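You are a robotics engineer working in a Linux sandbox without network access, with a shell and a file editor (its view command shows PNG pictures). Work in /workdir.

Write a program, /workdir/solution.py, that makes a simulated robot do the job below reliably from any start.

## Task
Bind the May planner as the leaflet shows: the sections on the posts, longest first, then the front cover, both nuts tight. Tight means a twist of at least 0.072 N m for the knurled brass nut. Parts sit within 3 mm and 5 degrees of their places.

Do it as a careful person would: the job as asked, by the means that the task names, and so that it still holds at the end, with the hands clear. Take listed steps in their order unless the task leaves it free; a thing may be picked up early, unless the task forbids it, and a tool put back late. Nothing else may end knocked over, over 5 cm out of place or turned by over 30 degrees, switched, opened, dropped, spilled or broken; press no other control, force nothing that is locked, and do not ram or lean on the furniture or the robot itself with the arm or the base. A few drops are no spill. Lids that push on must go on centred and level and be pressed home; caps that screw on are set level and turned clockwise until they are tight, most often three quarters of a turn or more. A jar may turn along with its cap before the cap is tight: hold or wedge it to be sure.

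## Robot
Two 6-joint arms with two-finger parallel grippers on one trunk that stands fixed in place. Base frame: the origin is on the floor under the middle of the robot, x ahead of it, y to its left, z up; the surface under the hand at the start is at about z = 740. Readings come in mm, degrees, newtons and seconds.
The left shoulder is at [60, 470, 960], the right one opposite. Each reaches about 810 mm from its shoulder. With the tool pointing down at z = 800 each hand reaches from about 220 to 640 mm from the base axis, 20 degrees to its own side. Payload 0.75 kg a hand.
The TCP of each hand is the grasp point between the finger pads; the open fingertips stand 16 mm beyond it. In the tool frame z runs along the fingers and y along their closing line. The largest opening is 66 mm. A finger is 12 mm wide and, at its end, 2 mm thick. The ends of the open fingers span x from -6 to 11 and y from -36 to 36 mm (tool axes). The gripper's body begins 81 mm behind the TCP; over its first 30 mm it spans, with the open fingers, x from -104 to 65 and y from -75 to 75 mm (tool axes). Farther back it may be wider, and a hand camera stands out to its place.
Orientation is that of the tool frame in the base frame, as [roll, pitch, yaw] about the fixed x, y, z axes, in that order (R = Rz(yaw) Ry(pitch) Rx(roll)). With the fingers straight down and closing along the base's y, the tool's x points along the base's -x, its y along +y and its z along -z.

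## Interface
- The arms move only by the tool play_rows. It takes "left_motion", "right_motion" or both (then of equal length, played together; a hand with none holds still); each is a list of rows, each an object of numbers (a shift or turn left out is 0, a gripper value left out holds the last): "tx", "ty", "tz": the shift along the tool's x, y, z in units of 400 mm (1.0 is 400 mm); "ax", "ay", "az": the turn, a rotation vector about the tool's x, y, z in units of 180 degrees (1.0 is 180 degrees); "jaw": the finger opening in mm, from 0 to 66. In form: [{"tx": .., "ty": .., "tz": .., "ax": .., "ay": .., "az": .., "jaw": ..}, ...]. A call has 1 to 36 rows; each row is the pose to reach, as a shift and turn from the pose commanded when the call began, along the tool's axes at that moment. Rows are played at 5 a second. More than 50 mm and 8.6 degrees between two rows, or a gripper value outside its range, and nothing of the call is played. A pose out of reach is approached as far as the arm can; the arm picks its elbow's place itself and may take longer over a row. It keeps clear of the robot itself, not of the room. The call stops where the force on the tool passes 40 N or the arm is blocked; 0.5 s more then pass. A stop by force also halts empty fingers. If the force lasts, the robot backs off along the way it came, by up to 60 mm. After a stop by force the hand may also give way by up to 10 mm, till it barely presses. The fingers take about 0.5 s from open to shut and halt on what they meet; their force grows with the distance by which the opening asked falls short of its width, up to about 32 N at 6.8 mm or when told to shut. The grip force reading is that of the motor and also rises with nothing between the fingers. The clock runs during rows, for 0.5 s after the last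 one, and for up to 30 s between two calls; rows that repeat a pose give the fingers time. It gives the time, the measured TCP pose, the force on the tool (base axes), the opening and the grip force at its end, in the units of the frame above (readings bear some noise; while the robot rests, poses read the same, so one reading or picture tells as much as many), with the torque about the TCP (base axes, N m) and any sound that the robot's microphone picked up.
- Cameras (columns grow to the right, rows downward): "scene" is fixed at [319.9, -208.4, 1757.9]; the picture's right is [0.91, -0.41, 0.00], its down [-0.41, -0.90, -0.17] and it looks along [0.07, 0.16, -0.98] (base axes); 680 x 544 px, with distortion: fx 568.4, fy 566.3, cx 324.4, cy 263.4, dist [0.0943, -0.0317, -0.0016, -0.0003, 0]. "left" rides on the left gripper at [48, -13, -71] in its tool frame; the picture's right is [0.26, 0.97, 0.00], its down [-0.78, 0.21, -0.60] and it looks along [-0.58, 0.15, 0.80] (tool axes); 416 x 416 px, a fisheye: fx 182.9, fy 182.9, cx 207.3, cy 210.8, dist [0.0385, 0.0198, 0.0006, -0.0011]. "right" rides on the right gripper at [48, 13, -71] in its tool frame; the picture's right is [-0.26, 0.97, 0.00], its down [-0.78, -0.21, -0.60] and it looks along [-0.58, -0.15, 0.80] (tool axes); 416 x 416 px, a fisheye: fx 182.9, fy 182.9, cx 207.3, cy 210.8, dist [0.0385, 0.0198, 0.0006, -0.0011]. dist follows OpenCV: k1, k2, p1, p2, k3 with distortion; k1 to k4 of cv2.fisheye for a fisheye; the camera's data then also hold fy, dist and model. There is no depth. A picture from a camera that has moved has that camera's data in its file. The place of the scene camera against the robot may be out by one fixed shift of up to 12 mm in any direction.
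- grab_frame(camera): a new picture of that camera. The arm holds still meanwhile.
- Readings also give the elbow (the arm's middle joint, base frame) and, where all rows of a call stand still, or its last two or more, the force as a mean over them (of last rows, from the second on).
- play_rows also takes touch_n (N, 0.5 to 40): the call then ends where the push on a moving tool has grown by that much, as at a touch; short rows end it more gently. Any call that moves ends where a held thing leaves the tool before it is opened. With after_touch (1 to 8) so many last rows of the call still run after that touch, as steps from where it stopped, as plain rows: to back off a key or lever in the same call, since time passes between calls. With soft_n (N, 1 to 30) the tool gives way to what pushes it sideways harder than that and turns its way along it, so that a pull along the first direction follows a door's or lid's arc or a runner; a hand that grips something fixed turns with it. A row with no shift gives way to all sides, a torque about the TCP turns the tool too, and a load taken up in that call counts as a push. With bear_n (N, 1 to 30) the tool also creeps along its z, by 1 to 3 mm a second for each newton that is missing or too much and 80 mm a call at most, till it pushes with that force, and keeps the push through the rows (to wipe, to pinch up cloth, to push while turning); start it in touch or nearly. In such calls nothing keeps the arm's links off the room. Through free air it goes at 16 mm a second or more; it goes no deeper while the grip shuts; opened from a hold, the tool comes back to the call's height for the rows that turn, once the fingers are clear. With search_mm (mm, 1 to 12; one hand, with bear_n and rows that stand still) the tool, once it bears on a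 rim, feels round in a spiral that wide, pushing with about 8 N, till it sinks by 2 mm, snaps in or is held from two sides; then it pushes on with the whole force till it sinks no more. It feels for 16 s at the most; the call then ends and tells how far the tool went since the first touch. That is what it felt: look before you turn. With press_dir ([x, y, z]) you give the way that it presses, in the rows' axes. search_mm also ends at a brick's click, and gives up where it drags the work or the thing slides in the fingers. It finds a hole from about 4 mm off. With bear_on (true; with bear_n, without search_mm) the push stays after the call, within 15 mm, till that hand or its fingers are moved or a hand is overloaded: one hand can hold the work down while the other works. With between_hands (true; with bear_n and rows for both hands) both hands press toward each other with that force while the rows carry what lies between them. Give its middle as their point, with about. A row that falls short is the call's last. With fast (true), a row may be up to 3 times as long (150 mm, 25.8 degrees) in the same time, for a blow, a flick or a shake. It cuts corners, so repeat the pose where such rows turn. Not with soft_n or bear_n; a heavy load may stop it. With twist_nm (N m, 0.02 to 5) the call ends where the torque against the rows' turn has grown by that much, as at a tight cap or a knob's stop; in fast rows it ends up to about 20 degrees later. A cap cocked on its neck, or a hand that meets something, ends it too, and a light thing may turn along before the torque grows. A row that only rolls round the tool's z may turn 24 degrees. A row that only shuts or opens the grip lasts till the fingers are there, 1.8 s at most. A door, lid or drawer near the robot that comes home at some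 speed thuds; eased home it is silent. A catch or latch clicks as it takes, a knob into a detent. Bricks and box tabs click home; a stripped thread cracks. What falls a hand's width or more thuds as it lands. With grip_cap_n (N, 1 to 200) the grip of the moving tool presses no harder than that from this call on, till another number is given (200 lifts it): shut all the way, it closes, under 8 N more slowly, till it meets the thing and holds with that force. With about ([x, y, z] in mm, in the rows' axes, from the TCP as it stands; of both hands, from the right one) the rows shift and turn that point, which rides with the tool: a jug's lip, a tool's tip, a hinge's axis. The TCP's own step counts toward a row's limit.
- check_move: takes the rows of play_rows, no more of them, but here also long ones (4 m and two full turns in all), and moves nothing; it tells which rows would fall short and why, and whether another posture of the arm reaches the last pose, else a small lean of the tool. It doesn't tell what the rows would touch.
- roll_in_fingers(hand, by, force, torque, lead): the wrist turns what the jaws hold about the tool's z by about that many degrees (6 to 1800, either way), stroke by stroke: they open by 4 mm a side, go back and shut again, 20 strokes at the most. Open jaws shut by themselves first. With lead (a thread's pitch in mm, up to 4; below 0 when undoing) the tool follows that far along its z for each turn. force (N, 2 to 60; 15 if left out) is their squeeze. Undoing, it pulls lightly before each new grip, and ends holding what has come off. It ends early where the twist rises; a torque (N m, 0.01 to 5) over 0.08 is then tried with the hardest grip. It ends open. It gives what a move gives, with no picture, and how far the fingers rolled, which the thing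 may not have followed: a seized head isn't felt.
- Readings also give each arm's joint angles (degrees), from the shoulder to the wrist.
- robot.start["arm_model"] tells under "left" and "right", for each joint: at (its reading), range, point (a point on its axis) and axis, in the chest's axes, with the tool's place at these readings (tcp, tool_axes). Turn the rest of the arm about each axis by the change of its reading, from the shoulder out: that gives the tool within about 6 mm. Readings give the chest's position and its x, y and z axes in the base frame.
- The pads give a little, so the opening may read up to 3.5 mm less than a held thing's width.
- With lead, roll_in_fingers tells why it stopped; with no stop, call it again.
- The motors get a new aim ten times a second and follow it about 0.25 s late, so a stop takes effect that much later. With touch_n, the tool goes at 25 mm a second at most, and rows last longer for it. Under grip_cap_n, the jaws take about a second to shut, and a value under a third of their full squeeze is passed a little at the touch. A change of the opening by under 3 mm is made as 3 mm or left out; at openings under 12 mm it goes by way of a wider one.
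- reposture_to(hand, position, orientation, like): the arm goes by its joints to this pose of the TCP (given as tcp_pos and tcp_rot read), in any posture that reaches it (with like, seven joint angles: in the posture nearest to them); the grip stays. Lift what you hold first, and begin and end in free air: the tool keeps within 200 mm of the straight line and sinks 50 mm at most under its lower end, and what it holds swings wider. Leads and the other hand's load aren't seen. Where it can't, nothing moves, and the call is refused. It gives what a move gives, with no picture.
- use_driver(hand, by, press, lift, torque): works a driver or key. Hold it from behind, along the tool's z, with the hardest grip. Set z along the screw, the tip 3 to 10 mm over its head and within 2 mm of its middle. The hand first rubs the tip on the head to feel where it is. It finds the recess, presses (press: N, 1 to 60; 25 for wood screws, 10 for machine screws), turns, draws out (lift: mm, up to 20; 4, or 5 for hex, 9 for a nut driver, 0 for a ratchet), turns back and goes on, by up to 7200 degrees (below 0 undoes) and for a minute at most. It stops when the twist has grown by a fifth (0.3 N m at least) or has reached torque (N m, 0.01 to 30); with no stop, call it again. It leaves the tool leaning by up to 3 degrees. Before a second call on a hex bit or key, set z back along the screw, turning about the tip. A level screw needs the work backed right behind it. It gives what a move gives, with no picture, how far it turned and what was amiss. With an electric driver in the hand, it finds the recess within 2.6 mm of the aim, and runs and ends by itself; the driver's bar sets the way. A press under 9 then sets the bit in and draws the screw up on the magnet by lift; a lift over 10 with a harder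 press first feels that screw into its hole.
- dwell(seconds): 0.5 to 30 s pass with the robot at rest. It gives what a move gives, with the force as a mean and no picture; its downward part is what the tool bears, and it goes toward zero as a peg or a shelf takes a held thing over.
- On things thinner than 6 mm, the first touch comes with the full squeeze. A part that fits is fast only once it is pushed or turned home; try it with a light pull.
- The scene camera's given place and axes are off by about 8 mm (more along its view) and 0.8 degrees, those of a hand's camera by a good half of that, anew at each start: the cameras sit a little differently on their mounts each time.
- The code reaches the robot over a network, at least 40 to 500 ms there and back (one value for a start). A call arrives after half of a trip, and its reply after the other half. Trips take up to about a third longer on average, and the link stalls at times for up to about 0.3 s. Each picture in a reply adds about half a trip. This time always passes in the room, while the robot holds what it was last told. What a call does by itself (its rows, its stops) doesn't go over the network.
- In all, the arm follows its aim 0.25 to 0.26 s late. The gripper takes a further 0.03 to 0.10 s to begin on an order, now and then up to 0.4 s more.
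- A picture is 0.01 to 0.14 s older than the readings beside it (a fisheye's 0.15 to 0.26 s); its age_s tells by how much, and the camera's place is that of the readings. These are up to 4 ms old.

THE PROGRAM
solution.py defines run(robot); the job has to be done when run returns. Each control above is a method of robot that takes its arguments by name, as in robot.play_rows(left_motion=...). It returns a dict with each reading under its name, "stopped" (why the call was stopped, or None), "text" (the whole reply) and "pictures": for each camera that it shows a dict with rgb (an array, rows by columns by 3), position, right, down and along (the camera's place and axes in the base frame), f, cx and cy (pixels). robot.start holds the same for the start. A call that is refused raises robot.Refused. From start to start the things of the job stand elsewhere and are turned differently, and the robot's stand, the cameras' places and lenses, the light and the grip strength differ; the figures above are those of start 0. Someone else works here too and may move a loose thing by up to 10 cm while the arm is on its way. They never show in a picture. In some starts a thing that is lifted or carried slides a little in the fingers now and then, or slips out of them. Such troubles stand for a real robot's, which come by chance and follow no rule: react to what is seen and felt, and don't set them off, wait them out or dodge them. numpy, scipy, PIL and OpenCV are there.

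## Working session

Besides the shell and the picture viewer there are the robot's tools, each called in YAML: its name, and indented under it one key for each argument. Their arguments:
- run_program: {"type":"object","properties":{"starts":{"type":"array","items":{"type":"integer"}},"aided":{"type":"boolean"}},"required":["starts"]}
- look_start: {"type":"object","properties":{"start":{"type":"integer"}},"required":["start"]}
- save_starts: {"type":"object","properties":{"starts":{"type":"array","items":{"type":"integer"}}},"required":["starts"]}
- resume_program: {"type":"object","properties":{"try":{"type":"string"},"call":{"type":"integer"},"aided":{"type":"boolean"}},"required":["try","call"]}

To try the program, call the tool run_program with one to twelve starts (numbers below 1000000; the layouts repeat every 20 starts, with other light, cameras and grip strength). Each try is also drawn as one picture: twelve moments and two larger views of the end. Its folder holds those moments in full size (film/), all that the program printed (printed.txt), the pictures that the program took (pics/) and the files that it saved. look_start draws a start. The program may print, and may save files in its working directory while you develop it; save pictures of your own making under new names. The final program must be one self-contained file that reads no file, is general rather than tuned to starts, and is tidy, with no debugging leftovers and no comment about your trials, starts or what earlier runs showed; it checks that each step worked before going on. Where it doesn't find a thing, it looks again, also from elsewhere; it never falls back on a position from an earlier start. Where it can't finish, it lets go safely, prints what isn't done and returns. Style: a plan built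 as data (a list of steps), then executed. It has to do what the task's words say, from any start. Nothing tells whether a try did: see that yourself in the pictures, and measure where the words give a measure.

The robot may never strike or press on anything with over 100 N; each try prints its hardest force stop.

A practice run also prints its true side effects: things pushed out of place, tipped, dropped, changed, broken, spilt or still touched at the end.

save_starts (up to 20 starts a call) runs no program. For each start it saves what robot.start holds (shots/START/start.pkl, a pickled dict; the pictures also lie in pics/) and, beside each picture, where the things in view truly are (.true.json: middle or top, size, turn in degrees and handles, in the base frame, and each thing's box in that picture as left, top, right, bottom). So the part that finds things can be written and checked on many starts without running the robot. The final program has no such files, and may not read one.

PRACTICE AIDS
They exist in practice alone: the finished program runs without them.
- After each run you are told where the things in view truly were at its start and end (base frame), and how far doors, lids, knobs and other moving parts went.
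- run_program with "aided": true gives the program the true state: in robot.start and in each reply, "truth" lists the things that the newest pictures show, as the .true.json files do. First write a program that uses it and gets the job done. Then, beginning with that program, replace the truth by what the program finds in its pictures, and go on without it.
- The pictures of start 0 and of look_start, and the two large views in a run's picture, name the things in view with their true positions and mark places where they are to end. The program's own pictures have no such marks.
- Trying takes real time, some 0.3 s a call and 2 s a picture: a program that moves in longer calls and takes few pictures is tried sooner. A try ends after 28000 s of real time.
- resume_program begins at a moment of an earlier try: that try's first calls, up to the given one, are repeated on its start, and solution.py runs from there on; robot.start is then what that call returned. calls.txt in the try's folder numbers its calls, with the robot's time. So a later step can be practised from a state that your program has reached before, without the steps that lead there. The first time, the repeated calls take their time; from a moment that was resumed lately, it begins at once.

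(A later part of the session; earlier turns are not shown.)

```bash
cd /workdir && cat src/30_arm.py src/40_board.py
```

```text
# ---------------------------------------------------------------- arms

class Setback(Exception):
    """Something went wrong that another attempt may put right."""


def expect(holds, otherwise):
    if not holds:
        raise Setback(otherwise)


class Chain:
    """An arm's kinematics, in the frame of its readings."""

    def __init__(self, start, side):
        model = start["arm_model"][side]
        chest = frame(start["chest position"], *start["chest axes"])
        self.rest = np.radians(model["at"])[JOINTS]
        self.limits = np.radians(model["range"])[JOINTS]
        self.points = apply(chest, model["point"])[JOINTS]
        self.axes = unit(np.array(model["axis"])[JOINTS] @ chest[:3, :3].T)
        self.tool = chest @ frame(model["tcp"], *model["tool_axes"])
        self.shoulder = self.points[1]
        self.spin = np.sign(self.axes[5] @ self.tool[:3, 2])

    def forward(self, q):
        """The tool's pose at these joint angles, and the Jacobian there."""
        turns = Rotation.from_rotvec(self.axes * (q - self.rest)[:, None]).as_matrix()
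        T, axes, points = np.eye(4), [], []
        for axis, point, turn in zip(self.axes, self.points, turns):
            axes.append(T[:3, :3] @ axis)
            points.append(apply(T, point))
            link = np.eye(4)
            link[:3, :3], link[:3, 3] = turn, point - turn @ point
            T = T @ link
        T = T @ self.tool
        return T, np.vstack([np.cross(axes, T[:3, 3] - np.array(points)).T, np.array(axes).T])

    def solve(self, goal, q):
        """The joint angles nearest to q that reach the goal, or come closest to it."""
        weight = np.array([1, 1, 1, 200, 200, 200])
        for _ in range(40):
            T, J = self.forward(q)
            miss = np.r_[goal[:3, 3] - T[:3, 3], np.radians(turn_of(goal @ inv(T)))] * weight
            J = J * weight[:, None]
            step = np.linalg.solve(J.T @ J + 25 * np.eye(6), J.T @ miss)
            q = np.clip(q + step * min(1, 0.3 / max(abs(step).max(), 1e-9)), *self.limits.T)
            if abs(step).max() < 2e-5:
                break
        return q


class Arm:
    """One arm with its camera.

    The joints are soft and stick, so each aim leads the wanted pose by the sag that was last
    seen and by the friction in the direction of travel. The readings are off from the truth
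    in a smooth way, so each picture of the board leaves an anchor that ties them to it.
    """

    def __init__(self, robot, side):
        self.robot, self.side = robot, side
        self.sign = 1 if side == "left" else -1
        self.chain = Chain(robot.start, side)
        self.note(robot.start)
        self.aim = self.goal = self.read
        self.sag, self.slack, self.unloaded = -SAG, np.zeros(6), self.force[2]
        self.given_mount = inv(self.read) @ View(robot.start["pictures"][side]).read
        self.mount = self.given_mount
        self.anchor, self.anchors, self.knows_posts = None, [], False
        self.load = self.held = self.source = None

    def note(self, reply):
        self.read = pose(reply[self.side + "_tcp_pos"])
        self.read[:3, :3] = Rotation.from_euler("xyz", reply[self.side + "_tcp_rot"], degrees=True).as_matrix()
        self.q = self.chain.solve(self.read, np.radians(reply[self.side + "_joint angles"])[JOINTS])
        self.jaw = reply[self.side + "_gripper_width"]
        self.force = np.array(reply[self.side + "_force"])
        self.twist = -self.read[:3, 2] @ reply[self.side + "_wrist_torque"]

    @property
    def push(self):
        return self.force[2] - self.unloaded

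    @property
    def rolled(self):
        """How far the last joint is turned clockwise from the middle of its range."""
        return self.chain.spin * np.degrees(self.q[5])

    def aims(self, path):
        """The poses to command so that the readings follow the path."""
        q, aims = self.chain.solve(self.goal, self.q), []
        for T in path:
            ahead = self.chain.solve(T, q)
            self.slack = np.clip(self.slack + 6 * (ahead - q), -FRICTION, FRICTION)
            aims.append(self.chain.forward(ahead + self.sag + self.slack)[0])
            q = ahead
        self.goal = path[-1]
        return aims

    def learn_sag(self):
        lead = self.chain.solve(self.aim, self.q) - self.q - self.slack
        self.sag, self.goal, self.unloaded = np.clip(lead, -MOST_SAG, MOST_SAG), self.read, self.force[2]

    def halt(self):
        """After a stop the robot holds the tool where it is, and takes that as the aim."""
        self.aim, self.goal, self.sag = self.read, self.read, -self.slack

    def reaches(self, goal):
        miss = six(inv(goal) @ self.chain.forward(self.chain.solve(goal, self.q))[0])
        return np.linalg.norm(miss[:3]) < 3 and np.linalg.norm(miss[3:]) < 2

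    def swing(self, point, shift, turn):
        """The turn about the wrist that shifts a point sideways and turns it about the vertical."""
        (x, y, z), spin = point - apply(self.read, -WRIST * Z), np.radians(turn)
        wrist = apply(self.aim, -WRIST * Z)
        return pose(wrist, np.degrees([(spin * x - shift[1]) / z, (spin * y + shift[0]) / z, spin])) @ pose(-wrist)

    def nudge(self, point, shift, turn, wiggle=0):
        """Shift a point that rides with the tool a little, and turn it about the vertical.

        All but the way down is left to the wrist, whose joints stick far less than the others.
        With wiggle, the point weaves by that many mm to all sides on its way.
        """
        swing = self.swing(point, shift, turn)
        aim = raised(swing @ self.aim, min(0, shift[2] - (apply(swing, point) - point)[2]))
        lead = six(inv(self.read) @ aim)
        expect(np.linalg.norm(lead[:3]) < 40 and np.linalg.norm(lead[3:]) < 9, "the arm doesn't follow")
        count, aims = 24 if wiggle else 1 + int(np.linalg.norm(shift) / FINE_PACE), []
        for share in np.arange(1, count + 1) / count:
            x, y, yaw = wiggle * np.array([1, 0.7, 0.15]) * np.sin(np.pi * share * np.array([8, 3, 5]))
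            aims.append(self.swing(point, (x, y), yaw) @ between(self.aim, aim, share))
        play({self: aims + [aim]})
        self.goal = self.read

    def heave(self, height):
        """Raise the aim by the shoulder alone."""
        q = self.chain.solve(self.aim, self.q)
        q[1] += height / self.chain.forward(q)[1][2, 1]
        play({self: [self.chain.forward(q)[0]] * 2})
        self.goal = self.read

    def bear(self, force):
        """Bear down that much harder on what the fingers hold."""
        q = self.chain.solve(self.aim, self.q) - force * self.chain.forward(self.q)[1][2] / JOINT_STIFFNESS
        play({self: [between(self.aim, self.chain.forward(q)[0], share) for share in (0.5, 1)]})
        self.goal = self.read

    def grip(self, jaw, **options):
        play({self: [self.aim] * 6}, jaw, **options)
        self.goal = self.read

    def roll(self, turn, rest=1):
        """Roll the tool clockwise, by its last joint alone."""
        count = max(1, int(np.ceil(abs(turn) / ROW_ROLL)))
        aims = [self.aim @ pose(turn=turn * (k + 1) / count * Z) for k in range(count)]
        play({self: aims + aims[-1:] * rest})
        self.goal = self.read

    def roll_to(self, angle):
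        self.roll(angle - self.rolled)

    def jump(self, goal):
        """Go through free air by the joints; this also makes the aim known again."""
        q = self.chain.solve(goal, self.q)
        like = np.insert(np.degrees(q), 2, 0.0)
        aim = self.chain.forward(q - SAG)[0]
        self.note(self.robot.reposture_to(
            hand=self.side, position=aim[:3, 3].tolist(), like=like.tolist(),
            orientation=Rotation.from_matrix(aim[:3, :3]).as_euler("xyz", degrees=True).tolist()))
        self.aim, self.goal, self.sag, self.slack = aim, self.read, -SAG, np.zeros(6)

    def picture(self):
        view = View(self.robot.grab_frame(camera=self.side)["pictures"][self.side])
        view.mask_hand(inv(self.mount), self.jaw)
        self.read = view.read @ inv(self.given_mount)
        return view

    def plane(self, T):
        """The turn of the arm's own vertical plane when the tool is at T."""
        out = apply(T, -WRIST * Z) - self.chain.shoulder
        return pose(turn=np.degrees(np.arctan2(out[1], out[0])) * Z)[:3, :3]


def drive(routes, pace=FREE_PACE, jaw=None, free=True):
    """Take arms together through waypoints (poses as read); pace is in mm a row.

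    A free move touches nothing, so it comes to rest and shows how far the arm sags.
    """
    paths = {arm: [] for arm in routes}
    corners = {arm: [arm.goal] + list(route) for arm, route in routes.items()}
    for k in range(len(next(iter(routes.values())))):
        legs = np.array([six(inv(c[k]) @ c[k + 1]) for c in corners.values()])
        count = int(np.ceil(max(np.linalg.norm(legs[:, :3], axis=1).max() / pace,
                                np.linalg.norm(legs[:, 3:], axis=1).max() / ROW_TURN, 1)))
        for arm, c in corners.items():
            paths[arm] += [between(c[k], c[k + 1], (i + 1) / count) for i in range(count)]
    play({arm: arm.aims(path + path[-1:] * REST_ROWS * free) for arm, path in paths.items()}, jaw)
    if free:
        for arm in routes:
            arm.learn_sag()


def play(aims, jaw=None, **options):
    """Command each arm's poses, one a row."""
    robot = next(iter(aims)).robot
    for first in range(0, len(next(iter(aims.values()))), MOST_ROWS):
        parts = {arm: poses[first:first + MOST_ROWS] for arm, poses in aims.items()}
        reply = robot.play_rows(**options, **{arm.side + "_motion": [row(inv(arm.aim) @ T, jaw) for T in part]
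                                              for arm, part in parts.items()})
        for arm, part in parts.items():
            arm.aim = part[-1]
            arm.note(reply)
            if reply["stopped"]:
                arm.halt()
        if reply["stopped"]:
            raise Setback(reply["stopped"])


def row(step, jaw):
    values = np.r_[step[:3, 3] / 400, turn_of(step) / 180]
    entry = dict(zip(("tx", "ty", "tz", "ax", "ay", "az"), values.tolist()))
    return entry if jaw is None else dict(entry, jaw=float(jaw))


# ---------------------------------------------------------------- the board

def finger_edges(jaw):
    edges = Edges()
    for side in (-1, 1):
        flip, out = np.array([1, side, 1]), side * jaw / 2 * Y
        for a, b, (start, end), free in FINGER_OUTLINE:
            a, b = a * flip + out, b * flip + out
            edges += Edges.line(a + start * (b - a), a + end * (b - a), unit(free * flip), step=1.5)
    return edges


def board_edges():
    width, length, _ = BOARD_SIZE
    edges = Edges.rectangle(-width / 2, width / 2, -length / 2, length / 2, step=6, sign=-1)
    near, far = CRADLE_ENDS
    for side in (-1, 1):
        x = CRADLE_X + side * LEAF_WIDTH / 2
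        edges += Edges.line((x, 3 - near, CRADLE_TOP), (x, near - 3, CRADLE_TOP), -side * X, 3, 4)
        edges += Edges.line((CRADLE_X + 2 - CRADLE_HALF_WIDTH, side * far, CRADLE_TOP),
                            (CRADLE_X - 2 + CRADLE_HALF_WIDTH, side * far, CRADLE_TOP), -side * Y, CRADLE_TOP, 2)
        x = CRADLE_X + side * CRADLE_HALF_WIDTH
        for end in (-1, 1):
            edges += Edges.line((x, end * (near + 2), CRADLE_TOP), (x, end * (far - 2), CRADLE_TOP),
                                -side * X, CRADLE_TOP, 2)
    edges.channel = "wood"
    return edges


def search_board(views, cameras):
    """The rough pose of the board, which is greener than the table round it."""
    step, half = 10, np.array([400, 700])
    inner = (BOARD_SIZE[1] // step | 1, BOARD_SIZE[0] // step | 1)
    best = (0.012 * inner[0] * inner[1], None)
    for yaw in range(-30, 31, 3):
        T, vote = pose((500, 0, TABLE_HEIGHT + BOARD_SIZE[2]), yaw * Z), 0
        for view, camera in zip(views, cameras):
            points, rgb, free = view.top_down(inv(camera) @ T, -half, half, 0, step)
            green, free = greenness(rgb), free & (rgb.max(-1) > 55)
            vote = vote + free * np.clip(green - np.percentile(green[free], (10, 90)).mean(), -0.06, 0.06)
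        inside, around = (cv2.boxFilter(vote, -1, (inner[0] + rim, inner[1] + rim), normalize=False,
                                        borderType=cv2.BORDER_CONSTANT) for rim in (0, 10))
        score = 2 * inside - around
        if score.max() > best[0]:
            best = score.max(), T @ pose(points[np.unravel_index(score.argmax(), score.shape)])
    return best[1]


class Anchor:
    """A camera's pose as read, its true pose as the board shows it and the doubt that was left."""

    def __init__(self, arm, read, true, doubt):
        self.arm, self.camera, self.doubt = arm, true, doubt
        self.read = read @ inv(arm.given_mount)

    @property
    def true(self):
        return self.camera @ inv(self.arm.mount)

    def doubt_at(self, read):
        step = six(inv(self.read) @ read)
        far = np.linalg.norm(step[:3]) + 3 * np.linalg.norm(step[3:])
        return self.doubt + spread(*[0.15 + 0.02 * far] * 3, *[0.06 + 0.008 * far] * 3)


class Board:
    """Where the board lies, and how each arm's readings map onto it."""

    def __init__(self, arms):
        self.arms, self.edges, self.T = arms, board_edges(), np.eye(4)

    def error(self, arm, read):
        """The shift and the turn that lead from a reading to the true pose (base axes)."""
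        known, true = arm.anchor.read, arm.anchor.true
        swing = arm.plane(read) @ arm.plane(known).T
        return true[:3, 3] - known[:3, 3], swing @ true[:3, :3] @ known[:3, :3].T @ swing.T

    def true_of(self, arm, read):
        """The tool's pose on the board for a reading."""
        shift, turn = self.error(arm, read)
        return inv(self.T) @ frame(read[:3, 3] + shift, *(turn @ read[:3, :3]).T)

    def read_of(self, arm, true):
        """The reading at which the tool has this pose on the board."""
        read = true = self.T @ true
        for _ in range(3):
            shift, turn = self.error(arm, read)
            read = frame(true[:3, 3] - shift, *(turn.T @ true[:3, :3]).T)
        return read

    def recall(self, arm, read):
        """Go by the anchor that tells most about this reading."""
        arm.anchor = min(arm.anchors, key=lambda anchor: np.trace(anchor.doubt_at(read)[:3, :3]))

    def glance(self, arm):
        """A picture; its attribute board is the board's pose in it, as far as that is known."""
        view = arm.picture()
        self.recall(arm, arm.read)
        view.board = inv(self.true_of(arm, arm.read) @ arm.mount)
        return view

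    def locate(self, arm, view, doubt, solids, held=(), least=35):
        """The board's fit to a picture, or None."""
        tool = (inv(view.board) @ inv(arm.mount))[:3, 3]
        hiding = [solid.moved(view.board) for solid in solids] + [solid.moved(inv(arm.mount)) for solid in held]
        if np.trace(doubt[:3, :3]) > 12:
            fit = view.fit_wide(view.board, self.edges, doubt, hiding, tool)
        else:
            fit = view.fit(view.board, self.edges, doubt, (5, 3, 2), hiding, tool)
        TRACE("track", arm, view, fit, self.edges, hiding)
        return fit if fit.used >= least and fit.share > 0.5 else None

    def keep(self, arm, view, fit):
        view.board, arm.anchor = fit.T, Anchor(arm, view.read, self.T @ inv(fit.T), fit.cov)
        arm.anchors.append(arm.anchor)

    def track(self, arm, view, solids, held=()):
        """Find the board near its place in a picture and keep that as an anchor; tells whether it was found."""
        doubt = arm.anchor.doubt_at(arm.read)
        fit = self.locate(arm, view, doubt, solids, held)
        if fit is None:
            fit = self.locate(arm, view, doubt + spread(15, 15, 5, 2, 2, 3), solids, held, 80)
            if fit is None:
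                return False
            shift = (inv(arm.mount @ fit.T) - inv(arm.mount @ view.board))[:3, 3]
            expect(np.linalg.norm(shift) < 8 + 2 * np.sqrt(doubt[0, 0]), "the board has moved")
        self.keep(arm, view, fit)
        return True

    def find(self, solids):
        """Search for the board in a picture from each hand, far apart; returns the pictures, or None."""
        if all(arm.anchors for arm in self.arms):
            views = [self.glance(arm) for arm in self.arms]
            cameras, doubt = [self.T @ inv(view.board) for view in views], spread(10, 10, 4, 1.5, 1.5, 2)
        else:
            views = [arm.picture() for arm in self.arms]
            cameras, doubt = [view.read for view in views], spread(22, 22, 8, 4, 4, 5)
        guess, fits = search_board(views, cameras), []
        if guess is None:
            return None
        for arm, view, camera in zip(self.arms, views, cameras):
            view.board = inv(camera) @ guess
            fits.append(self.locate(arm, view, doubt, solids, least=80)
                        or self.locate(arm, view, doubt + spread(15, 15, 5, 2, 2, 3), solids, least=80))
        if None in fits:
            return None
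        read = np.array([arm.read[:3, 3] for arm in self.arms])
        true = np.array([inv(arm.mount @ fit.T)[:3, 3] for arm, fit in zip(self.arms, fits)])
        a, b = read[0] - read[1], true[0] - true[1]
        T = pose(turn=np.degrees(np.arctan2(a[1], a[0]) - np.arctan2(b[1], b[0])) * Z)
        T[:3, 3] = (read - apply(T, true)).mean(0)
        if np.linalg.norm(apply(T, true) - apply(self.T, true), axis=1).max() > 3:
            self.T = T
            for arm in self.arms:
                arm.anchors, arm.knows_posts = [], False
        for arm, view, fit in zip(self.arms, views, fits):
            self.keep(arm, view, fit)
        TRACE("board", self.T)
        return views
```

```bash
cd /workdir && cat src/50_parts.py src/90_run.py
```

```text
# ---------------------------------------------------------------- the planner's parts

class Leaf:
    """A section or the cover; T is its pose on the board where that is known."""

    width = LEAF_WIDTH

    def __init__(self, name, length, thickness):
        self.name, self.length, self.thickness = name, length, thickness
        self.T = None
        half = LEAF_WIDTH / 2
        self.outline = Edges.rectangle(-half, half, -length, 0, wall=thickness, step=2.5)
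        self.edges = sum((Edges.circle((*hole, 0), HOLE_RADIUS, -1, thickness) for hole in HOLES), self.outline)
        self.edges.channel = "wood" if name == COVER else "light"
        self.middle = (0, -min(length, 130) / 2, 0)

    def solid(self, T):
        return Box((-LEAF_WIDTH / 2, -self.length, -self.thickness), (LEAF_WIDTH / 2, 0, 0), T)


def board_colour(view):
    _, rgb, free = view.top_down(view.board, (-155, -360), (155, 360), 0, 5)
    rgb = rgb[free & (rgb.max(-1) > 40)]
    return np.median(rgb[greenness(rgb) >= np.percentile(greenness(rgb), 55)], 0)


def dark_dots(view, z):
    """The places on a level over the board that look like punched holes."""
    points, rgb, free = view.top_down(view.board, (-270, -480), (270, 480), z)
    value = cv2.GaussianBlur(rgb.max(-1) * free, (0, 0), 1.2)
    ring = cv2.circle(np.zeros((13, 13), np.uint8), (6, 6), 6, 1)
    depth = free * (cv2.erode(value, ring) - value) / (cv2.erode(value, ring) + 20)
    peak = (depth > 0.12) & (value <= cv2.erode(value, np.ones((7, 7))))
    return points[peak][np.argsort(-depth[peak])[:60]]


def leaf_name(view, T):
    """Which leaf has its punched end at T (camera frame), or None.

    The cover is tan and short; a section is white up to a tab, whose place and hue tell which it is.
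    """
    points, rgb, free = view.top_down(T, (-24, -210), (24, -20), 0)
    page, beyond = free & (points[..., 1] > -95), free & (abs(points[..., 1] + 128) < 8)
    if page.sum() < 500:
        return None
    face, tan = np.median(rgb[page], 0), yellowness(board_colour(view)) + 0.12
    if yellowness(face) > tan:
        return COVER if (yellowness(rgb[beyond]) < tan).sum() > 200 else None
    tint = rgb / (face + 1)
    tint = np.ma.array(tint / (tint.mean(-1, keepdims=True) + 0.01) - 1, mask=np.dstack([~free] * 3))
    tint, shown = np.ma.median(tint, 0).filled(0)[-76::-1], free.sum(0)[-76::-1] > 12
    strength = np.linalg.norm(tint, axis=-1) * np.minimum.accumulate(shown)
    coloured = np.minimum(strength[:-8], np.minimum(strength[3:-5], strength[6:-2])) > 0.085
    for first in np.flatnonzero(np.diff(coloured, prepend=False) & coloured)[:2]:
        red, green, blue = colour = tint[first + 3:first + 8].mean(0)
        end = 96 + first + np.argmax(strength[first:] > 0.5 * np.linalg.norm(colour)) + TAB
        hue = np.degrees(np.arctan2(np.sqrt(3) * (green - blue), 2 * red - green - blue))
        TRACE("tab", end, hue)
        misfit, name = min((np.hypot((end - length) / 6, wrap(hue - own_hue) / 42), name)
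                           for name, length, _, own_hue in LEAVES[:-1])
        if misfit < 1:
            return name
    return None


def leaf_guesses(view, z):
    """Poses at which a dark dot is one of a leaf's holes and its outline shows round it."""
    half, run = LEAF_WIDTH / 2, np.linspace(0, 1, 12)
    rim = np.array([[(-half, -8 - 95 * t, 0) for t in run], [(half, -8 - 95 * t, 0) for t in run],
                    [(40 * t - 20, 0, 0) for t in run]])
    inward = 4 * np.array([X, -X, -Y])[:, None]
    turns = [pose(turn=angle * Z) @ pose(-np.r_[hole, 0]) for angle in range(0, 360, 3) for hole in HOLES]
    probes = np.array([apply(T, [rim + inward, rim - inward]) for T in turns])
    guesses = []
    for dot in dark_dots(view, z):
        uv = view.pixels(apply(view.board, probes + dot))
        rgb, free = view.sample(view.rgb, uv), view.sample(view.free, uv).all(1)
        step = np.linalg.norm(rgb[:, 0] - rgb[:, 1], axis=-1) / (np.linalg.norm(rgb, axis=-1).max(1) + 30)
        sides = np.where(free, np.minimum(step / 0.25, 1), 0.6).mean(-1)
        score = (sides.min(-1) + sides.mean(-1)) / 2
        if score.max() > 0.65:
            guesses.append((score.max(), pose(dot) @ turns[score.argmax()]))
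    return [T for _, T in sorted(guesses, key=lambda guess: -guess[0])]


def find_leaves(view):
    """The poses on the board of those leaves that the picture shows, by name."""
    found, head = {}, Leaf("", 300, 4).edges
    head = head[head.point[:, 1] > -108]
    head.channel = "grey"
    for T in leaf_guesses(view, LEAF_REST + 2):
        if any(np.linalg.norm(apply(inv(T) @ other, (0, -50, 0)) - (0, -50, 0)) < 12 for other in found.values()):
            continue
        fit = view.fit(view.board @ T, head, spread(3, 3, 4, 1, 1, 3), (6, 4, 3, 2), pivot=(0, -50, 0))
        if 0.5 < fit.share < 0.85:
            askew = view.fit_wide(fit.T, head, spread(3, 3, 8, 6, 8, 2), pivot=(0, -50, 0), tries=30)
            fit = askew if askew.share > fit.share + 0.1 else fit
        name = leaf_name(view, fit.T) if fit.used > 45 and fit.share > 0.65 else None
        TRACE("head", fit, inv(view.board) @ fit.T, name)
        if name:
            found.setdefault(name, inv(view.board) @ fit.T)
    return found


class Nut:
    """A cap nut; its frame lies in the middle of its closed top."""

    name, width = "nut", 2 * NUT_RADIUS

    @staticmethod
    def solid(T):
        return Box((-NUT_RADIUS, -NUT_RADIUS, -NUT_HEIGHT), (NUT_RADIUS, NUT_RADIUS, 0), T)

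    @staticmethod
    def outline(T):
        """Its silhouette when it is at T in a camera's frame."""
        eye = inv(T)[:3, 3]
        top, foot = (Edges.circle((0, 0, z), NUT_RIM, 1, count=36) for z in (0, -NUT_HEIGHT))
        facing = ((eye - top.point) * top.bright).sum(1) < 0
        edges = top[~facing] + foot[facing]
        edges.channel = "brass"
        return edges


def find_nuts(view, solids):
    """The poses on the board of the loose nuts that the picture shows standing."""
    points, rgb, free = view.top_down(view.board, (-200, -400), (200, 400), NUT_HEIGHT / 2)
    free &= view.visible(apply(view.board, points), [solid.moved(view.board) for solid in solids], 4)
    brass = free * (cv2.GaussianBlur(yellowness(rgb), (0, 0), 1) - yellowness(board_colour(view)))
    core = cv2.GaussianBlur(cv2.erode(brass, cv2.getStructuringElement(cv2.MORPH_ELLIPSE, (11, 11))), (0, 0), 2)
    ring = cv2.circle(np.zeros((37, 37), np.float32), (18, 18), 17, 1, 2)
    plain = cv2.filter2D((brass < 0.12).astype(np.float32), -1, ring / ring.sum())
    peak = (core > 0.15) & (plain > 0.6) & (core >= cv2.dilate(core, np.ones((15, 15))))
    found = []
    for point in points[peak][np.argsort(-core[peak])[:8]]:
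        guess = view.board @ pose(point + NUT_HEIGHT / 2 * Z)
        edges = Nut.outline(guess)
        guess = view.best_shift(guess, edges, lattice((5, 1), (5, 1), (0, 1)))
        fit = view.fit(guess, edges, spread(2, 2, 1, 0.1, 0.1, 0.1), (3, 2, 2), noise=0.45)
        T = inv(view.board) @ fit.T
        TRACE("nut?", point, T[:3, 3], fit.used, fit.seen, fit.rms, core[tuple((point[:2] + (200, 400)).astype(int))])
        if fit.used >= 28 and all(np.linalg.norm((T - other)[:3, 3]) > NUT_RADIUS for other in found):
            found.append(T)
    return found


def cover_colour(view):
    _, rgb, free = view.top_down(view.board, (CRADLE_X - 24, 0), (CRADLE_X + 10, 95), STACK_TOP, 3)
    expect(free.any(), "the cover isn't to be seen")
    return np.median(rgb[free], 0)


def bears_nut(view, post):
    """Whether the picture shows brass all round the tip of this post."""
    uv = view.pixels(apply(view.board, Edges.circle(post, NUT_RIM - 1.5, 1, count=24).point))
    brass = np.percentile(yellowness(view.sample(view.rgb, uv)), 70) - yellowness(cover_colour(view))
    TRACE("bears", brass)
    return brass > 0.09


PLAN = [
    ("find the binding board", Job.find_board),
    ("calibrate the cameras", Job.calibrate_cameras),
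    ("bring the board within both hands' reach", Job.slide_board, LEAF_STATION),
    *[(f"put the {name} on the posts", Job.bind, name) for name, *_ in LEAVES],
    ("bring the posts within upright reach", Job.slide_board, NUT_STATION),
    ("screw the first nut tight", Job.fasten, 0),
    ("screw the second nut tight", Job.fasten, 1),
    ("slide the board back to its place", Job.slide_board, None),
]


def attempt(robot, step, *arguments):
    """Try a step once; returns what went wrong, or None."""
    try:
        step(*arguments)
    except (Setback, robot.Refused) as setback:
        TRACE("SETBACK", setback)
        return str(setback)
    return None


def run(robot):
    job = Job(robot)
    for done, (title, step, *arguments) in enumerate(PLAN):
        TRACE("step", title)
        for _ in range(ATTEMPTS):
            fault = attempt(robot, step, job, *arguments)
            if fault is None:
                break
            print(f"Trying to {title}: {fault}")
            attempt(robot, job.recover)
        else:
            print("Not done:", "; ".join(entry[0] for entry in PLAN[done:]))
            return
    print("The planner is bound.")
```

```bash
cd /workdir && cat src/60_job.py
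```

```text
# ---------------------------------------------------------------- the job

def hand(arm, point, lean, at=(0, 0, 0), roll=0):
    """The tool leaning to its own side, with its point 'at' on the given point; unrolled, it closes along x."""
    s, c = np.sin(np.radians(lean)), np.cos(np.radians(lean))
    T = frame(point, (0, -arm.sign * c, s), -arm.sign * X, (0, -arm.sign * s, -c))
    return T @ pose(turn=roll * Z) @ pose(-np.asarray(at, float))


def upright(point):
    """The tool pointing straight down and closing along y."""
    return pose(point, 180 * Y)


class Job:
    """The steps of the job. Poses are in the board's frame."""

    def __init__(self, robot):
        self.robot = robot
        self.arms = self.left, self.right = Arm(robot, "left"), Arm(robot, "right")
        self.board = Board(self.arms)
        self.leaves = {name: Leaf(name, length, thickness) for name, length, thickness, _ in LEAVES}
        self.stack, self.turned = [], {}
        self.home = None

    # -- moving

    def where(self, arm):
        return self.board.true_of(arm, arm.read)

    def go(self, arm, *poses, **options):
        drive({arm: [self.board.read_of(arm, T) for T in poses]}, **options)

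    def go_both(self, place, **options):
        drive({arm: [self.board.read_of(arm, place(arm))] for arm in self.arms}, **options)

    def rise(self, arm, height):
        """Lift the tool straight up to a height over the board."""
        T = self.where(arm)
        if T[2, 3] < height - 3:
            self.go(arm, raised(T, min(14, height - T[2, 3])), pace=NEAR_PACE, free=False)
            self.go(arm, raised(T, height - T[2, 3]), pace=CARRY_PACE)

    def travel(self, arm, T, **options):
        """Go to T over the top of everything on the board."""
        expect(arm.reaches(self.board.read_of(arm, T)), "a place is out of the arm's reach")
        self.rise(arm, CARRY_HEIGHT)
        self.go(arm, raised(T, max(0, CARRY_HEIGHT - T[2, 3])), T, pace=CARRY_PACE, **options)

    def carry(self, arm, T):
        """Bring a load to T from beside the cradle, so that it hangs over the posts no longer than it must."""
        here = self.where(arm)
        lane = [pose((LANE - T[0, 3], y - T[1, 3], here[2, 3] - T[2, 3])) @ T for y in (here[1, 3], T[1, 3])]
        self.go(arm, *lane, T, pace=CARRY_PACE)

    def withdraw(self, arm):
        """Let go and take the hand back over its own end of the board."""
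        arm.grip(min(OPEN, arm.jaw + 25))
        arm.load = None
        self.rise(arm, CARRY_HEIGHT)
        if arm.sign * arm.rolled > 0:
            arm.roll_to(-60 * arm.sign)
        self.travel(arm, self.survey_pose(arm), jaw=OPEN)

    def lower(self, arm, goal, point, gate=0.0, within=0.45, span=0):
        """Let the tool down to the goal step by step, keeping its point over its place there.

        The last 'gate' mm are begun only once all within 'span' of the point is in line.
        It ends early where the tool meets something, and returns how far short that is.
        """
        target, waits, lag = apply(goal, point), 0, 0
        for _ in range(60):
            now = self.where(arm)
            miss, yaw = apply(now, point) - target, heading(now @ inv(goal))
            TRACE("lower", arm, miss, yaw, arm.push, lag)
            if miss[2] < 0.4 or arm.push > 3 * TOUCH or (arm.push > TOUCH and lag > 2):
                break
            room, gain = miss[2] - gate, 1.0
            if room > 0.6:
                down, gain = min(room, 3.5), 1.0 if gate else 0.5
            elif room < -1.5:
                down, gain = min(miss[2], 1.5), 0.5
            elif np.linalg.norm(miss[:2]) + span * abs(np.radians(yaw)) < within or waits > 7:
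                down = min(miss[2], 1.5)
            else:
                down, waits = 0, waits + 1
            before = arm.read[2, 3]
            arm.nudge(apply(arm.read, point), self.board.T[:3, :3] @ np.r_[-gain * miss[:2], -down], -gain * yaw)
            lag = max(0, 0.8 * lag + down - (before - arm.read[2, 3]))
        return miss[2]

    # -- looking

    def solids(self):
        return ([leaf.solid(leaf.T) for leaf in self.leaves.values() if leaf.T is not None]
                + [Nut.solid(pose((*POSTS[number, :2], STACK_TOP + NUT_HEIGHT))) for number in self.turned])

    def survey_pose(self, arm):
        out, height, lean = SURVEY
        return hand(arm, (0, arm.sign * out, height), lean)

    def note_leaves(self, view):
        """Note the loose leaves that a picture shows."""
        for name, T in find_leaves(view).items():
            if self.leaves[name] not in self.stack:
                self.leaves[name].T = T

    def look(self, arm):
        view = self.board.glance(arm)
        self.board.track(arm, view, self.solids())
        return view

    def sight_board(self):
        """Find the board and the loose leaves on it."""
        views = self.board.find(self.solids())
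        for view in views or ():
            self.note_leaves(view)
        return views is not None

    def survey(self, shift=np.eye(4)):
        """Find the board anew from over both its ends; shift is how it should have moved."""
        for lift in (0, 40, 80):
            self.go_both(lambda arm: shift @ raised(self.survey_pose(arm), lift), jaw=OPEN)
            if self.sight_board():
                return
        raise Setback("the binding board can't be made out")

    # -- the board

    def find_board(self):
        out, height, lean = SURVEY
        for x, lift in ((470, 30), (400, 80), (520, 80)):
            for arm in self.arms:
                arm.jump(hand(arm, (x, arm.sign * out - 30, TABLE_HEIGHT + height + lift), lean))
            if self.sight_board():
                return
        raise Setback("the binding board isn't to be seen")

    def calibrate_cameras(self):
        """Find where each camera sits on its hand, from its fingers' outline over the bare table."""
        waiting = list(self.arms)
        for x, out in ((0, 90), (60, 110), (-60, 70)):
            fits = {arm: Fit(inv(arm.given_mount), spread(5, 5, 6, 0.35, 0.35, 0.35), 0, 0, 0) for arm in waiting}
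            for jaw in (OPEN, 44):
                self.go_both(lambda arm: hand(arm, (x, arm.sign * (BOARD_SIZE[1] / 2 + out), 80), 0), jaw=jaw)
                for arm, fit in fits.items():
                    view, edges = arm.picture(), finger_edges(arm.jaw)
                    view.free = view.lens
                    T = fit.T if fit.used else view.best_shift(fit.T, edges[::2], lattice((16, 2), (16, 2), (20, 2)))
                    fits[arm] = view.fit(T, edges, fit.cov, (5, 3, 2, 2))
            for arm, fit in fits.items():
                TRACE("mount", arm, fit)
                if fit.share > 0.8 and fit.rms < 0.3:
                    arm.mount = inv(fit.T)
                    waiting.remove(arm)
            if not waiting:
                self.survey()
                self.home = self.board.T
                return
        raise Setback("a hand's camera can't be calibrated")

    def slide_board(self, place):
        """Take the board between both hands by its ends and slide it over the table."""
        goal = self.home if place is None else pose((*place, self.board.T[2, 3]))
        for _ in range(3):
            self.carry_board(goal)
            self.survey(inv(self.board.T) @ goal)
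            miss = six(inv(goal) @ self.board.T)
            if np.linalg.norm(miss[:2]) < (25 if place is None else 14) and abs(miss[5]) < 3:
                return
        raise Setback("the board won't slide to its place")

    def carry_board(self, goal):
        """Press the pad of each hand's outer finger on an end of the board and take it along."""
        start, table = self.board.T, -BOARD_SIZE[2]

        def pad(arm, gap, z):
            tip = FINGER_TIP + arm.sign * OPEN / 2 * Y
            return hand(arm, (0, arm.sign * (BOARD_SIZE[1] / 2 + gap), z), SLIDE_LEAN, tip, 90 * arm.sign)

        self.go_both(lambda arm: pad(arm, 14, 60), jaw=OPEN)
        self.go_both(lambda arm: pad(arm, 14, table + 16), pace=NEAR_PACE)
        self.go_both(lambda arm: pad(arm, 14, table + 6), pace=3)
        floor = dict.fromkeys(self.arms, table + 6)
        for _ in range(6):
            if all(arm.force[2] > TOUCH for arm in self.arms):
                break
            for arm in self.arms:
                floor[arm] -= 2 * (arm.force[2] <= TOUCH)
            self.go_both(lambda arm: pad(arm, 14, floor[arm]), pace=2, free=False)
            TRACE("slide", self)
        self.go_both(lambda arm: pad(arm, -SLIDE_SQUEEZE, floor[arm] + 3), pace=4, free=False)
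        TRACE("slide", self)
        grip = {arm: inv(start) @ arm.read for arm in self.arms}
        lead = {arm: (arm.goal - arm.read)[:3, 3] for arm in self.arms}
        count = int(np.ceil(np.linalg.norm(goal[:2, 3] - start[:2, 3]) / 20))
        for k in range(count + 1):
            T = between(start, goal, min(1, (k + 1) / count))
            drive({arm: [pose(lead[arm]) @ T @ grip[arm]] for arm in self.arms}, pace=4, free=False)
            miss = {arm: (T @ grip[arm] - arm.read)[:3, 3] for arm in self.arms}
            TRACE("slide", self, miss)
            for arm in self.arms:
                along = np.mean([m[1] for m in miss.values()])
                lead[arm] += 0.7 * np.clip((miss[arm][0], along, miss[arm][2] + arm.force[2] / 8), -8, 8)
        drive({arm: [pose(10 * arm.sign * goal[:3, 1] + 2 * Z) @ arm.read] for arm in self.arms}, pace=4, free=False)
        TRACE("slide", self)
        drive({arm: [raised(arm.goal, 70)] for arm in self.arms}, pace=CARRY_PACE)

    # -- the leaves

    def seat(self, leaf):
        """The leaf's pose on top of the stack."""
        top = CRADLE_TOP + sum(other.thickness for other in self.stack) + leaf.thickness
        return pose((CRADLE_X, BACK_BOARD_LENGTH / 2, top))

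    @staticmethod
    def hover(leaf, gap):
        """The leaf's pose with its underside this far over the posts."""
        return pose((CRADLE_X, BACK_BOARD_LENGTH / 2, POST_TOP + gap + leaf.thickness))

    def hanging(self, leaf):
        """The leaf's pose if it is caught on the posts' steps and droops on its other side."""
        gap = STACK_TOP + leaf.thickness - self.seat(leaf)[2, 3]
        droop = min(MOST_DROOP, np.degrees(gap / (LEAF_WIDTH / 2 + BETWEEN_HOLES[0])))
        return raised(self.seat(leaf), gap) @ pose(BETWEEN_HOLES, -droop * Y) @ pose(-BETWEEN_HOLES)

    @staticmethod
    def grasp(arm, leaf):
        """The tool's pose in the leaf's frame."""
        return hand(arm, (0, -LEAF_GRIP, -leaf.thickness - TIP_BELOW), LEAF_LEAN, FINGER_TIP)

    def sight_posts(self, arm):
        """With no leaf in the way, learn which readings put the hand over the posts."""
        leaf = self.leaves[COVER]
        for gap in (60, 8):
            self.go(arm, self.hover(leaf, gap) @ self.grasp(arm, leaf), pace=CARRY_PACE)
            expect(self.board.track(arm, self.board.glance(arm), self.solids()), "the cradle isn't to be seen")
        arm.knows_posts = True

    def search_leaf(self, leaf):
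        """Look for a leaf from over all parts of the board."""
        for x, out, height in SEARCH:
            for arm in self.arms:
                if leaf.T is None:
                    self.travel(arm, hand(arm, (x, arm.sign * out, height), SURVEY[2]), jaw=OPEN)
                    self.note_leaves(self.look(arm))
                    self.travel(arm, self.survey_pose(arm))
        expect(leaf.T is not None, f"the {leaf.name} isn't to be seen")

    def bind(self, name):
        leaf = self.leaves[name]
        self.search_leaf(leaf)
        arms = self.arms if apply(leaf.T, leaf.middle)[1] > 40 else self.arms[::-1]
        arm = max(arms, key=lambda arm: arm.reaches(self.board.read_of(arm, leaf.T @ self.grasp(arm, leaf))))
        if not arm.knows_posts:
            self.sight_posts(arm)
        self.pick_leaf(arm, leaf)
        self.thread_leaf(arm, leaf)
        self.release_leaf(arm, leaf)
        self.travel(arm, self.survey_pose(arm))

    def pick_leaf(self, arm, leaf):
        grasp, T, leaf.T = self.grasp(arm, leaf), leaf.T, None
        self.travel(arm, raised(T @ grasp, 65), jaw=OPEN)
        for height, doubt in ((24, spread(6, 6, 5, 3, 4, 3)), (8, spread(2, 2, 1.5, 1, 1, 1))):
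            view = self.board.glance(arm)
            fit = view.fit_wide(view.board @ T, leaf.edges, doubt, pivot=leaf.middle)
            TRACE("leaf", arm, view, fit, leaf.edges, (), view.board @ T)
            expect(fit.used > 60 and fit.share > 0.7 and leaf_name(view, fit.T) in (leaf.name, None),
                   f"the {leaf.name} isn't where it was")
            T = inv(view.board) @ fit.T
            self.go(arm, raised(T @ grasp, height), pace=NEAR_PACE)
        self.lower(arm, T @ grasp, FINGER_TIP, gate=5, within=1.5)
        arm.grip(LEAF_WIDTH - 10, grip_cap_n=LEAF_FORCE)
        expect(abs(arm.jaw - LEAF_WIDTH) < 3.5, f"the fingers missed the {leaf.name}")
        arm.load, arm.held, arm.source = leaf, inv(self.where(arm)) @ T, T
        TRACE("grip", arm, arm.held)
        self.rise(arm, CARRY_HEIGHT)

    def watch_leaf(self, arm, leaf):
        """Measure how the leaf sits in the fingers, and where they are; returns the leaf's pose."""
        expect(abs(arm.jaw - LEAF_WIDTH) < 3.5, f"the {leaf.name} slipped out")
        view, guess = self.board.glance(arm), inv(arm.mount) @ arm.held
        for doubt in (spread(1, 2, 1.5, 2, 1, 1), spread(2, 8, 3, 8, 3, 3)):
            fit = view.fit_wide(guess, leaf.edges, doubt, pivot=(0, -LEAF_GRIP, 0))
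            TRACE("held", arm, view, fit, leaf.edges, (), guess)
            if fit.used > 50 and fit.share > 0.55:
                arm.held = arm.mount @ fit.T
                self.board.track(arm, view, self.solids(), [leaf.solid(arm.held)])
                return self.where(arm) @ arm.held
        raise Setback(f"the {leaf.name} can't be made out in the fingers")

    def thread_leaf(self, arm, leaf):
        """Bring the leaf's holes over the tips of the posts and on to their shanks."""
        self.carry(arm, self.hover(leaf, 28) @ inv(arm.held))
        self.watch_leaf(arm, leaf)
        for _ in range(3):
            self.go(arm, self.hover(leaf, 22) @ inv(arm.held), self.hover(leaf, 9) @ inv(arm.held), pace=3)
            if tilt(self.watch_leaf(arm, leaf)) < 2.5:
                self.lower(arm, self.hover(leaf, -4) @ inv(arm.held), apply(arm.held, BETWEEN_HOLES), 5.5, span=37)
                if self.ease_leaf(arm, leaf):
                    return
            self.rise(arm, CARRY_HEIGHT)
        raise Setback(f"the {leaf.name} won't go on the posts")

    def ease_leaf(self, arm, leaf):
        """Wiggle the leaf under a light push past the step below the posts' tips; tells whether it went.

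        The cover's seat lies too close under the step to tell the two apart, so it gets all wiggles.
        """
        for size in WIGGLES:
            T = self.watch_leaf(arm, leaf)
            miss = apply(T, [(*hole, -leaf.thickness) for hole in HOLES]) - POSTS
            height = POST_TOP + miss[:, 2].max()
            TRACE("holes", miss, arm.push)
            if height > POST_TOP - 1 and size > WIGGLES[1] or abs(miss[:, :2]).max() > HOLE_RADIUS:
                return False
            if height < STACK_TOP - 1:
                return True
            shift = np.r_[-0.5 * miss[:, :2].mean(0), -3.5 * (arm.push < TOUCH and tilt(T) < 3.5)]
            arm.nudge(apply(arm.read @ arm.held, BETWEEN_HOLES), self.board.T[:3, :3] @ shift, -0.5 * heading(T), size)
        return leaf.name == COVER and height < STACK_TOP + 3

    def release_leaf(self, arm, leaf):
        """Run the leaf down the posts, let it go and see that it lies on the stack."""
        seat, held, point = self.seat(leaf), arm.held, apply(arm.held, BETWEEN_HOLES)
        fingers = max(0, 1.5 - apply(inv(held), FINGER_TIP)[2] - leaf.thickness)
        for size in WIGGLES:
            if self.lower(arm, raised(seat, fingers + 0.5) @ inv(held), point) < 3:
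                break
            arm.nudge(apply(arm.read, point), np.zeros(3), 0, size)
        else:
            raise Setback(f"the {leaf.name} jams on the posts")
        arm.grip(OPEN)
        arm.load = None
        self.go(arm, self.hover(leaf, 9) @ inv(held), pace=NEAR_PACE)
        view, hanging = self.board.glance(arm), self.hanging(leaf)
        self.board.track(arm, view, self.solids() + [leaf.solid(seat), leaf.solid(hanging)])
        fit = max((view.fit(view.board @ T, leaf.edges, doubt, (4, 3, 2), pivot=leaf.middle)
                   for T, doubt in ((seat, spread(1, 1, 1.5, 1, 1, 1)), (hanging, spread(1, 1, 3, 2, 4, 1)))),
                  key=lambda fit: fit.used)
        TRACE("seated", arm, view, fit, leaf.edges, (), view.board @ seat)
        leaf.T = inv(view.board) @ fit.T
        miss = apply(leaf.T, leaf.middle) - apply(seat, leaf.middle)
        expect(fit.share > 0.5 and abs(miss).max() < 5 and tilt(leaf.T) < (2.8 if leaf.name == COVER else 4.5),
               f"the {leaf.name} doesn't lie on the stack")
        self.stack.append(leaf)

    # -- the nuts

    def search_nut(self, arm):
        """The pose of a loose nut."""
        for x, y in NUT_SEARCH:
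            over = upright((x, y, 125))
            if arm.reaches(self.board.read_of(arm, over)):
                self.travel(arm, over, jaw=NUT_OPENING)
                found = find_nuts(self.look(arm), self.solids())
                if found:
                    return max(found, key=lambda T: T[1, 3])
        raise Setback("no loose nut is to be seen")

    def fit_nut(self, arm, view, guess, doubt):
        """The nut's pose in the camera's frame."""
        edges = Nut.outline(guess)
        reach = 2 * np.sqrt(doubt[0, 0])
        start = view.best_shift(guess, edges, lattice((reach, 0.5), (reach, 0.5), (0, 1)))
        fit = view.fit(start, edges, doubt, (3, 2, 2), noise=0.6)
        TRACE("nutfit", arm, view, fit, edges, (), guess)
        expect(fit.used >= 10 and fit.share > 0.6, "the nut isn't where it was")
        return fit.T

    def pick_nut(self, arm):
        """Take a nut with the fingertips down on the board, which tells how deep it sits in them."""
        T, held = self.search_nut(arm), pose(NUT_AXIS - NUT_HEIGHT * Z, 180 * Y)
        self.travel(arm, raised(T @ inv(held), 45))
        for doubt, height in ((4, 22), (2, 16)):
            view = self.board.glance(arm)
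            T = inv(view.board) @ self.fit_nut(arm, view, view.board @ T, spread(doubt, doubt, 1, 0.1, 0.1, 0.1))
            T = pose(T[:3, 3])
            self.go(arm, raised(T @ inv(held), height), pace=NEAR_PACE)
        short = self.lower(arm, raised(T @ inv(held), -7), held[:3, 3], gate=13, within=0.7)
        TRACE("short", short)
        expect(abs(short - 7) < 6, "the fingers didn't reach the board beside the nut")
        arm.grip(NUT_RADIUS, grip_cap_n=NUT_FORCE)
        expect(abs(arm.jaw - Nut.width) < 3, "the fingers missed the nut")
        arm.load, arm.held, arm.source = Nut, held, self.where(arm) @ held
        self.watch_nut(arm, self.board.glance(arm))
        self.rise(arm, CARRY_HEIGHT)

    def watch_nut(self, arm, view):
        """Measure how the nut sits in the fingers; returns how far it has moved in them."""
        expect(abs(arm.jaw - Nut.width) < 3, "the nut slipped out")
        view.free, before = view.lens, arm.held
        arm.held = arm.mount @ self.fit_nut(arm, view, inv(arm.mount) @ before, spread(1.5, 0.2, 0.2, 0.1, 0.1, 0.1))
        TRACE("in hand", arm.held[:3, 3])
        return np.linalg.norm((arm.held - before)[:3, 3])

    def set_nut(self, arm, post):
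        """Set the nut over the post's tip, which it takes in by a good millimetre."""
        def over(gap):
            return pose(post + (gap + NUT_HEIGHT) * Z) @ inv(arm.held)

        self.carry(arm, over(30))
        for _ in range(2):
            expect(self.watch_nut(arm, self.look(arm)) < 1.2, "the nut has shifted in the fingers")
            self.go(arm, over(10), pace=3)
            self.look(arm)
            foot = apply(arm.held, -NUT_HEIGHT * Z)
            met = sunk = 8 - self.lower(arm, over(-8), foot, gate=9.5)
            if -1.5 < met < 1.4:
                arm.nudge(apply(arm.read, foot), np.zeros(3), 0, WIGGLES[0])
                sunk = post[2] - apply(self.where(arm), foot)[2]
            TRACE("set", met, sunk)
            if max(sunk - 0.7, sunk - met - 0.9) > 0 and sunk < 5:
                arm.load = None
                return
            self.rise(arm, over(30)[2, 3])
        raise Setback("the nut won't go on the post")

    def meet_nut(self, arm, number, place):
        """Bring the open fingers round the nut whose axis is there, with their tips clear of the cover."""
        height, nudges = TURNING_HEIGHT + PITCH * max(0, THREAD_TURN - self.turned[number]) / 360, 0
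        for _ in range(30):
            miss = apply(self.where(arm), ROLL_AXIS) - (*place[:2], height)
            TRACE("  centre", miss.round(1), arm.force)
            expect(np.linalg.norm(miss[:2]) < 9 and arm.push < 3 * TOUCH, "the fingers don't get round the nut")
            if abs(miss[2]) > 2.5:
                arm.heave(-3 * np.sign(miss[2]))
            elif np.linalg.norm(miss[:2]) > 1.4 and nudges < 4:
                arm.nudge(apply(arm.read, ROLL_AXIS), self.board.T[:3, :3] @ np.r_[-0.7 * miss[:2], 0], 0)
                nudges += 1
            else:
                return
        raise Setback("the fingers don't settle round the nut")

    def reach_for_nut(self, arm, number):
        """Come down on a nut that was left on its post."""
        post = POSTS[number]
        for height, pace in ((65, CARRY_PACE), (40, NEAR_PACE)):
            self.go(arm, upright(post + height * Z), pace=pace, jaw=NUT_OPENING)
            view = self.board.glance(arm)
            expect(self.board.track(arm, view, self.solids()), "the board isn't where it was")
        if not bears_nut(view, post):
            del self.turned[number]
            raise Setback("the nut has come off its post")
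        arm.roll_to(-STROKE / 2)
        now = self.where(arm)
        self.lower(arm, pose((*post[:2], TURNING_HEIGHT + 2) - apply(now, ROLL_AXIS)) @ now, ROLL_AXIS, 11, 1.5)
        self.meet_nut(arm, number, post)

    def roll_back(self, arm, number, axis=ROLL_AXIS):
        """Let go of the nut on its post and make ready for the next stroke."""
        place = apply(self.where(arm), axis)
        TRACE("stroke", self.turned[number], arm.jaw, arm.twist, arm.force, place, np.degrees(self.where(arm)[:2, 2]))
        arm.bear(-BEARING_FORCE)
        arm.grip(NUT_OPENING)
        arm.roll_to(-STROKE / 2)
        self.meet_nut(arm, number, place)

    @staticmethod
    def grip_nut(arm, force):
        """Grip the nut and bear down on it, lest the light planner ride up out of its shallow cradle."""
        arm.grip(0, grip_cap_n=force)
        expect(abs(arm.jaw - Nut.width) < 3, "the fingers missed the nut on its post")
        arm.bear(BEARING_FORCE)

    def tighten_nut(self, arm):
        """Make a stroke in small steps with the hardest grip; tells whether the nut got tight.

        It is tight once it takes ample twist, over the joint's own friction, or enough
        twist while it stands still, so that its corners force the fingers apart.
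        """
        idle, twists, jaws = [], [], []
        for _ in range(7):
            arm.roll(1.5, rest=2)
            idle.append(arm.twist)
        self.grip_nut(arm, HARDEST_GRIP)
        while arm.rolled < STROKE / 2:
            arm.roll(3.5, rest=2)
            twists.append(arm.twist - np.mean(idle[1:]))
            jaws.append(arm.jaw)
            twist = sum(twists[-4:]) / 4
            if twist >= AMPLE_TWIST or twist >= SLIP_TWIST and arm.jaw > min(jaws) + 0.6:
                TRACE("tight", np.round(idle, 2), np.round(twists, 2), jaws, apply(self.where(arm), ROLL_AXIS), arm.force)
                return True
        TRACE("loose", np.round(idle, 2), np.round(twists, 2), jaws)
        return False

    def fasten(self, number):
        arm = self.left
        if number in self.turned:
            self.reach_for_nut(arm, number)
        else:
            self.pick_nut(arm)
            self.set_nut(arm, POSTS[number])
            self.turned[number] = STROKE / 2 - arm.rolled
            arm.bear(BEARING_FORCE / 2)
            arm.roll_to(STROKE / 2)
            self.roll_back(arm, number, arm.held[:3, 3])
        while self.turned[number] < THREAD_TURN:
            self.grip_nut(arm, NUT_FORCE)
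            arm.roll_to(STROKE / 2)
            self.turned[number] += STROKE
            self.roll_back(arm, number)
        while not self.tighten_nut(arm):
            self.turned[number] += STROKE
            expect(self.turned[number] < MOST_TURN, "the nut doesn't get tight")
            self.roll_back(arm, number)
        arm.bear(-BEARING_FORCE)
        self.withdraw(arm)

    # -- after a setback

    def recover(self):
        """Put down what a hand still holds and take both hands out of the way."""
        for arm in self.arms:
            arm.goal = arm.read
            if arm.load and abs(arm.jaw - arm.load.width) < 3.5:
                down = arm.source @ inv(arm.held)
                self.travel(arm, raised(down, 12))
                self.lower(arm, down, FINGER_TIP)
            if arm.anchor:
                self.withdraw(arm)
        if self.home is not None:
            self.survey()
```

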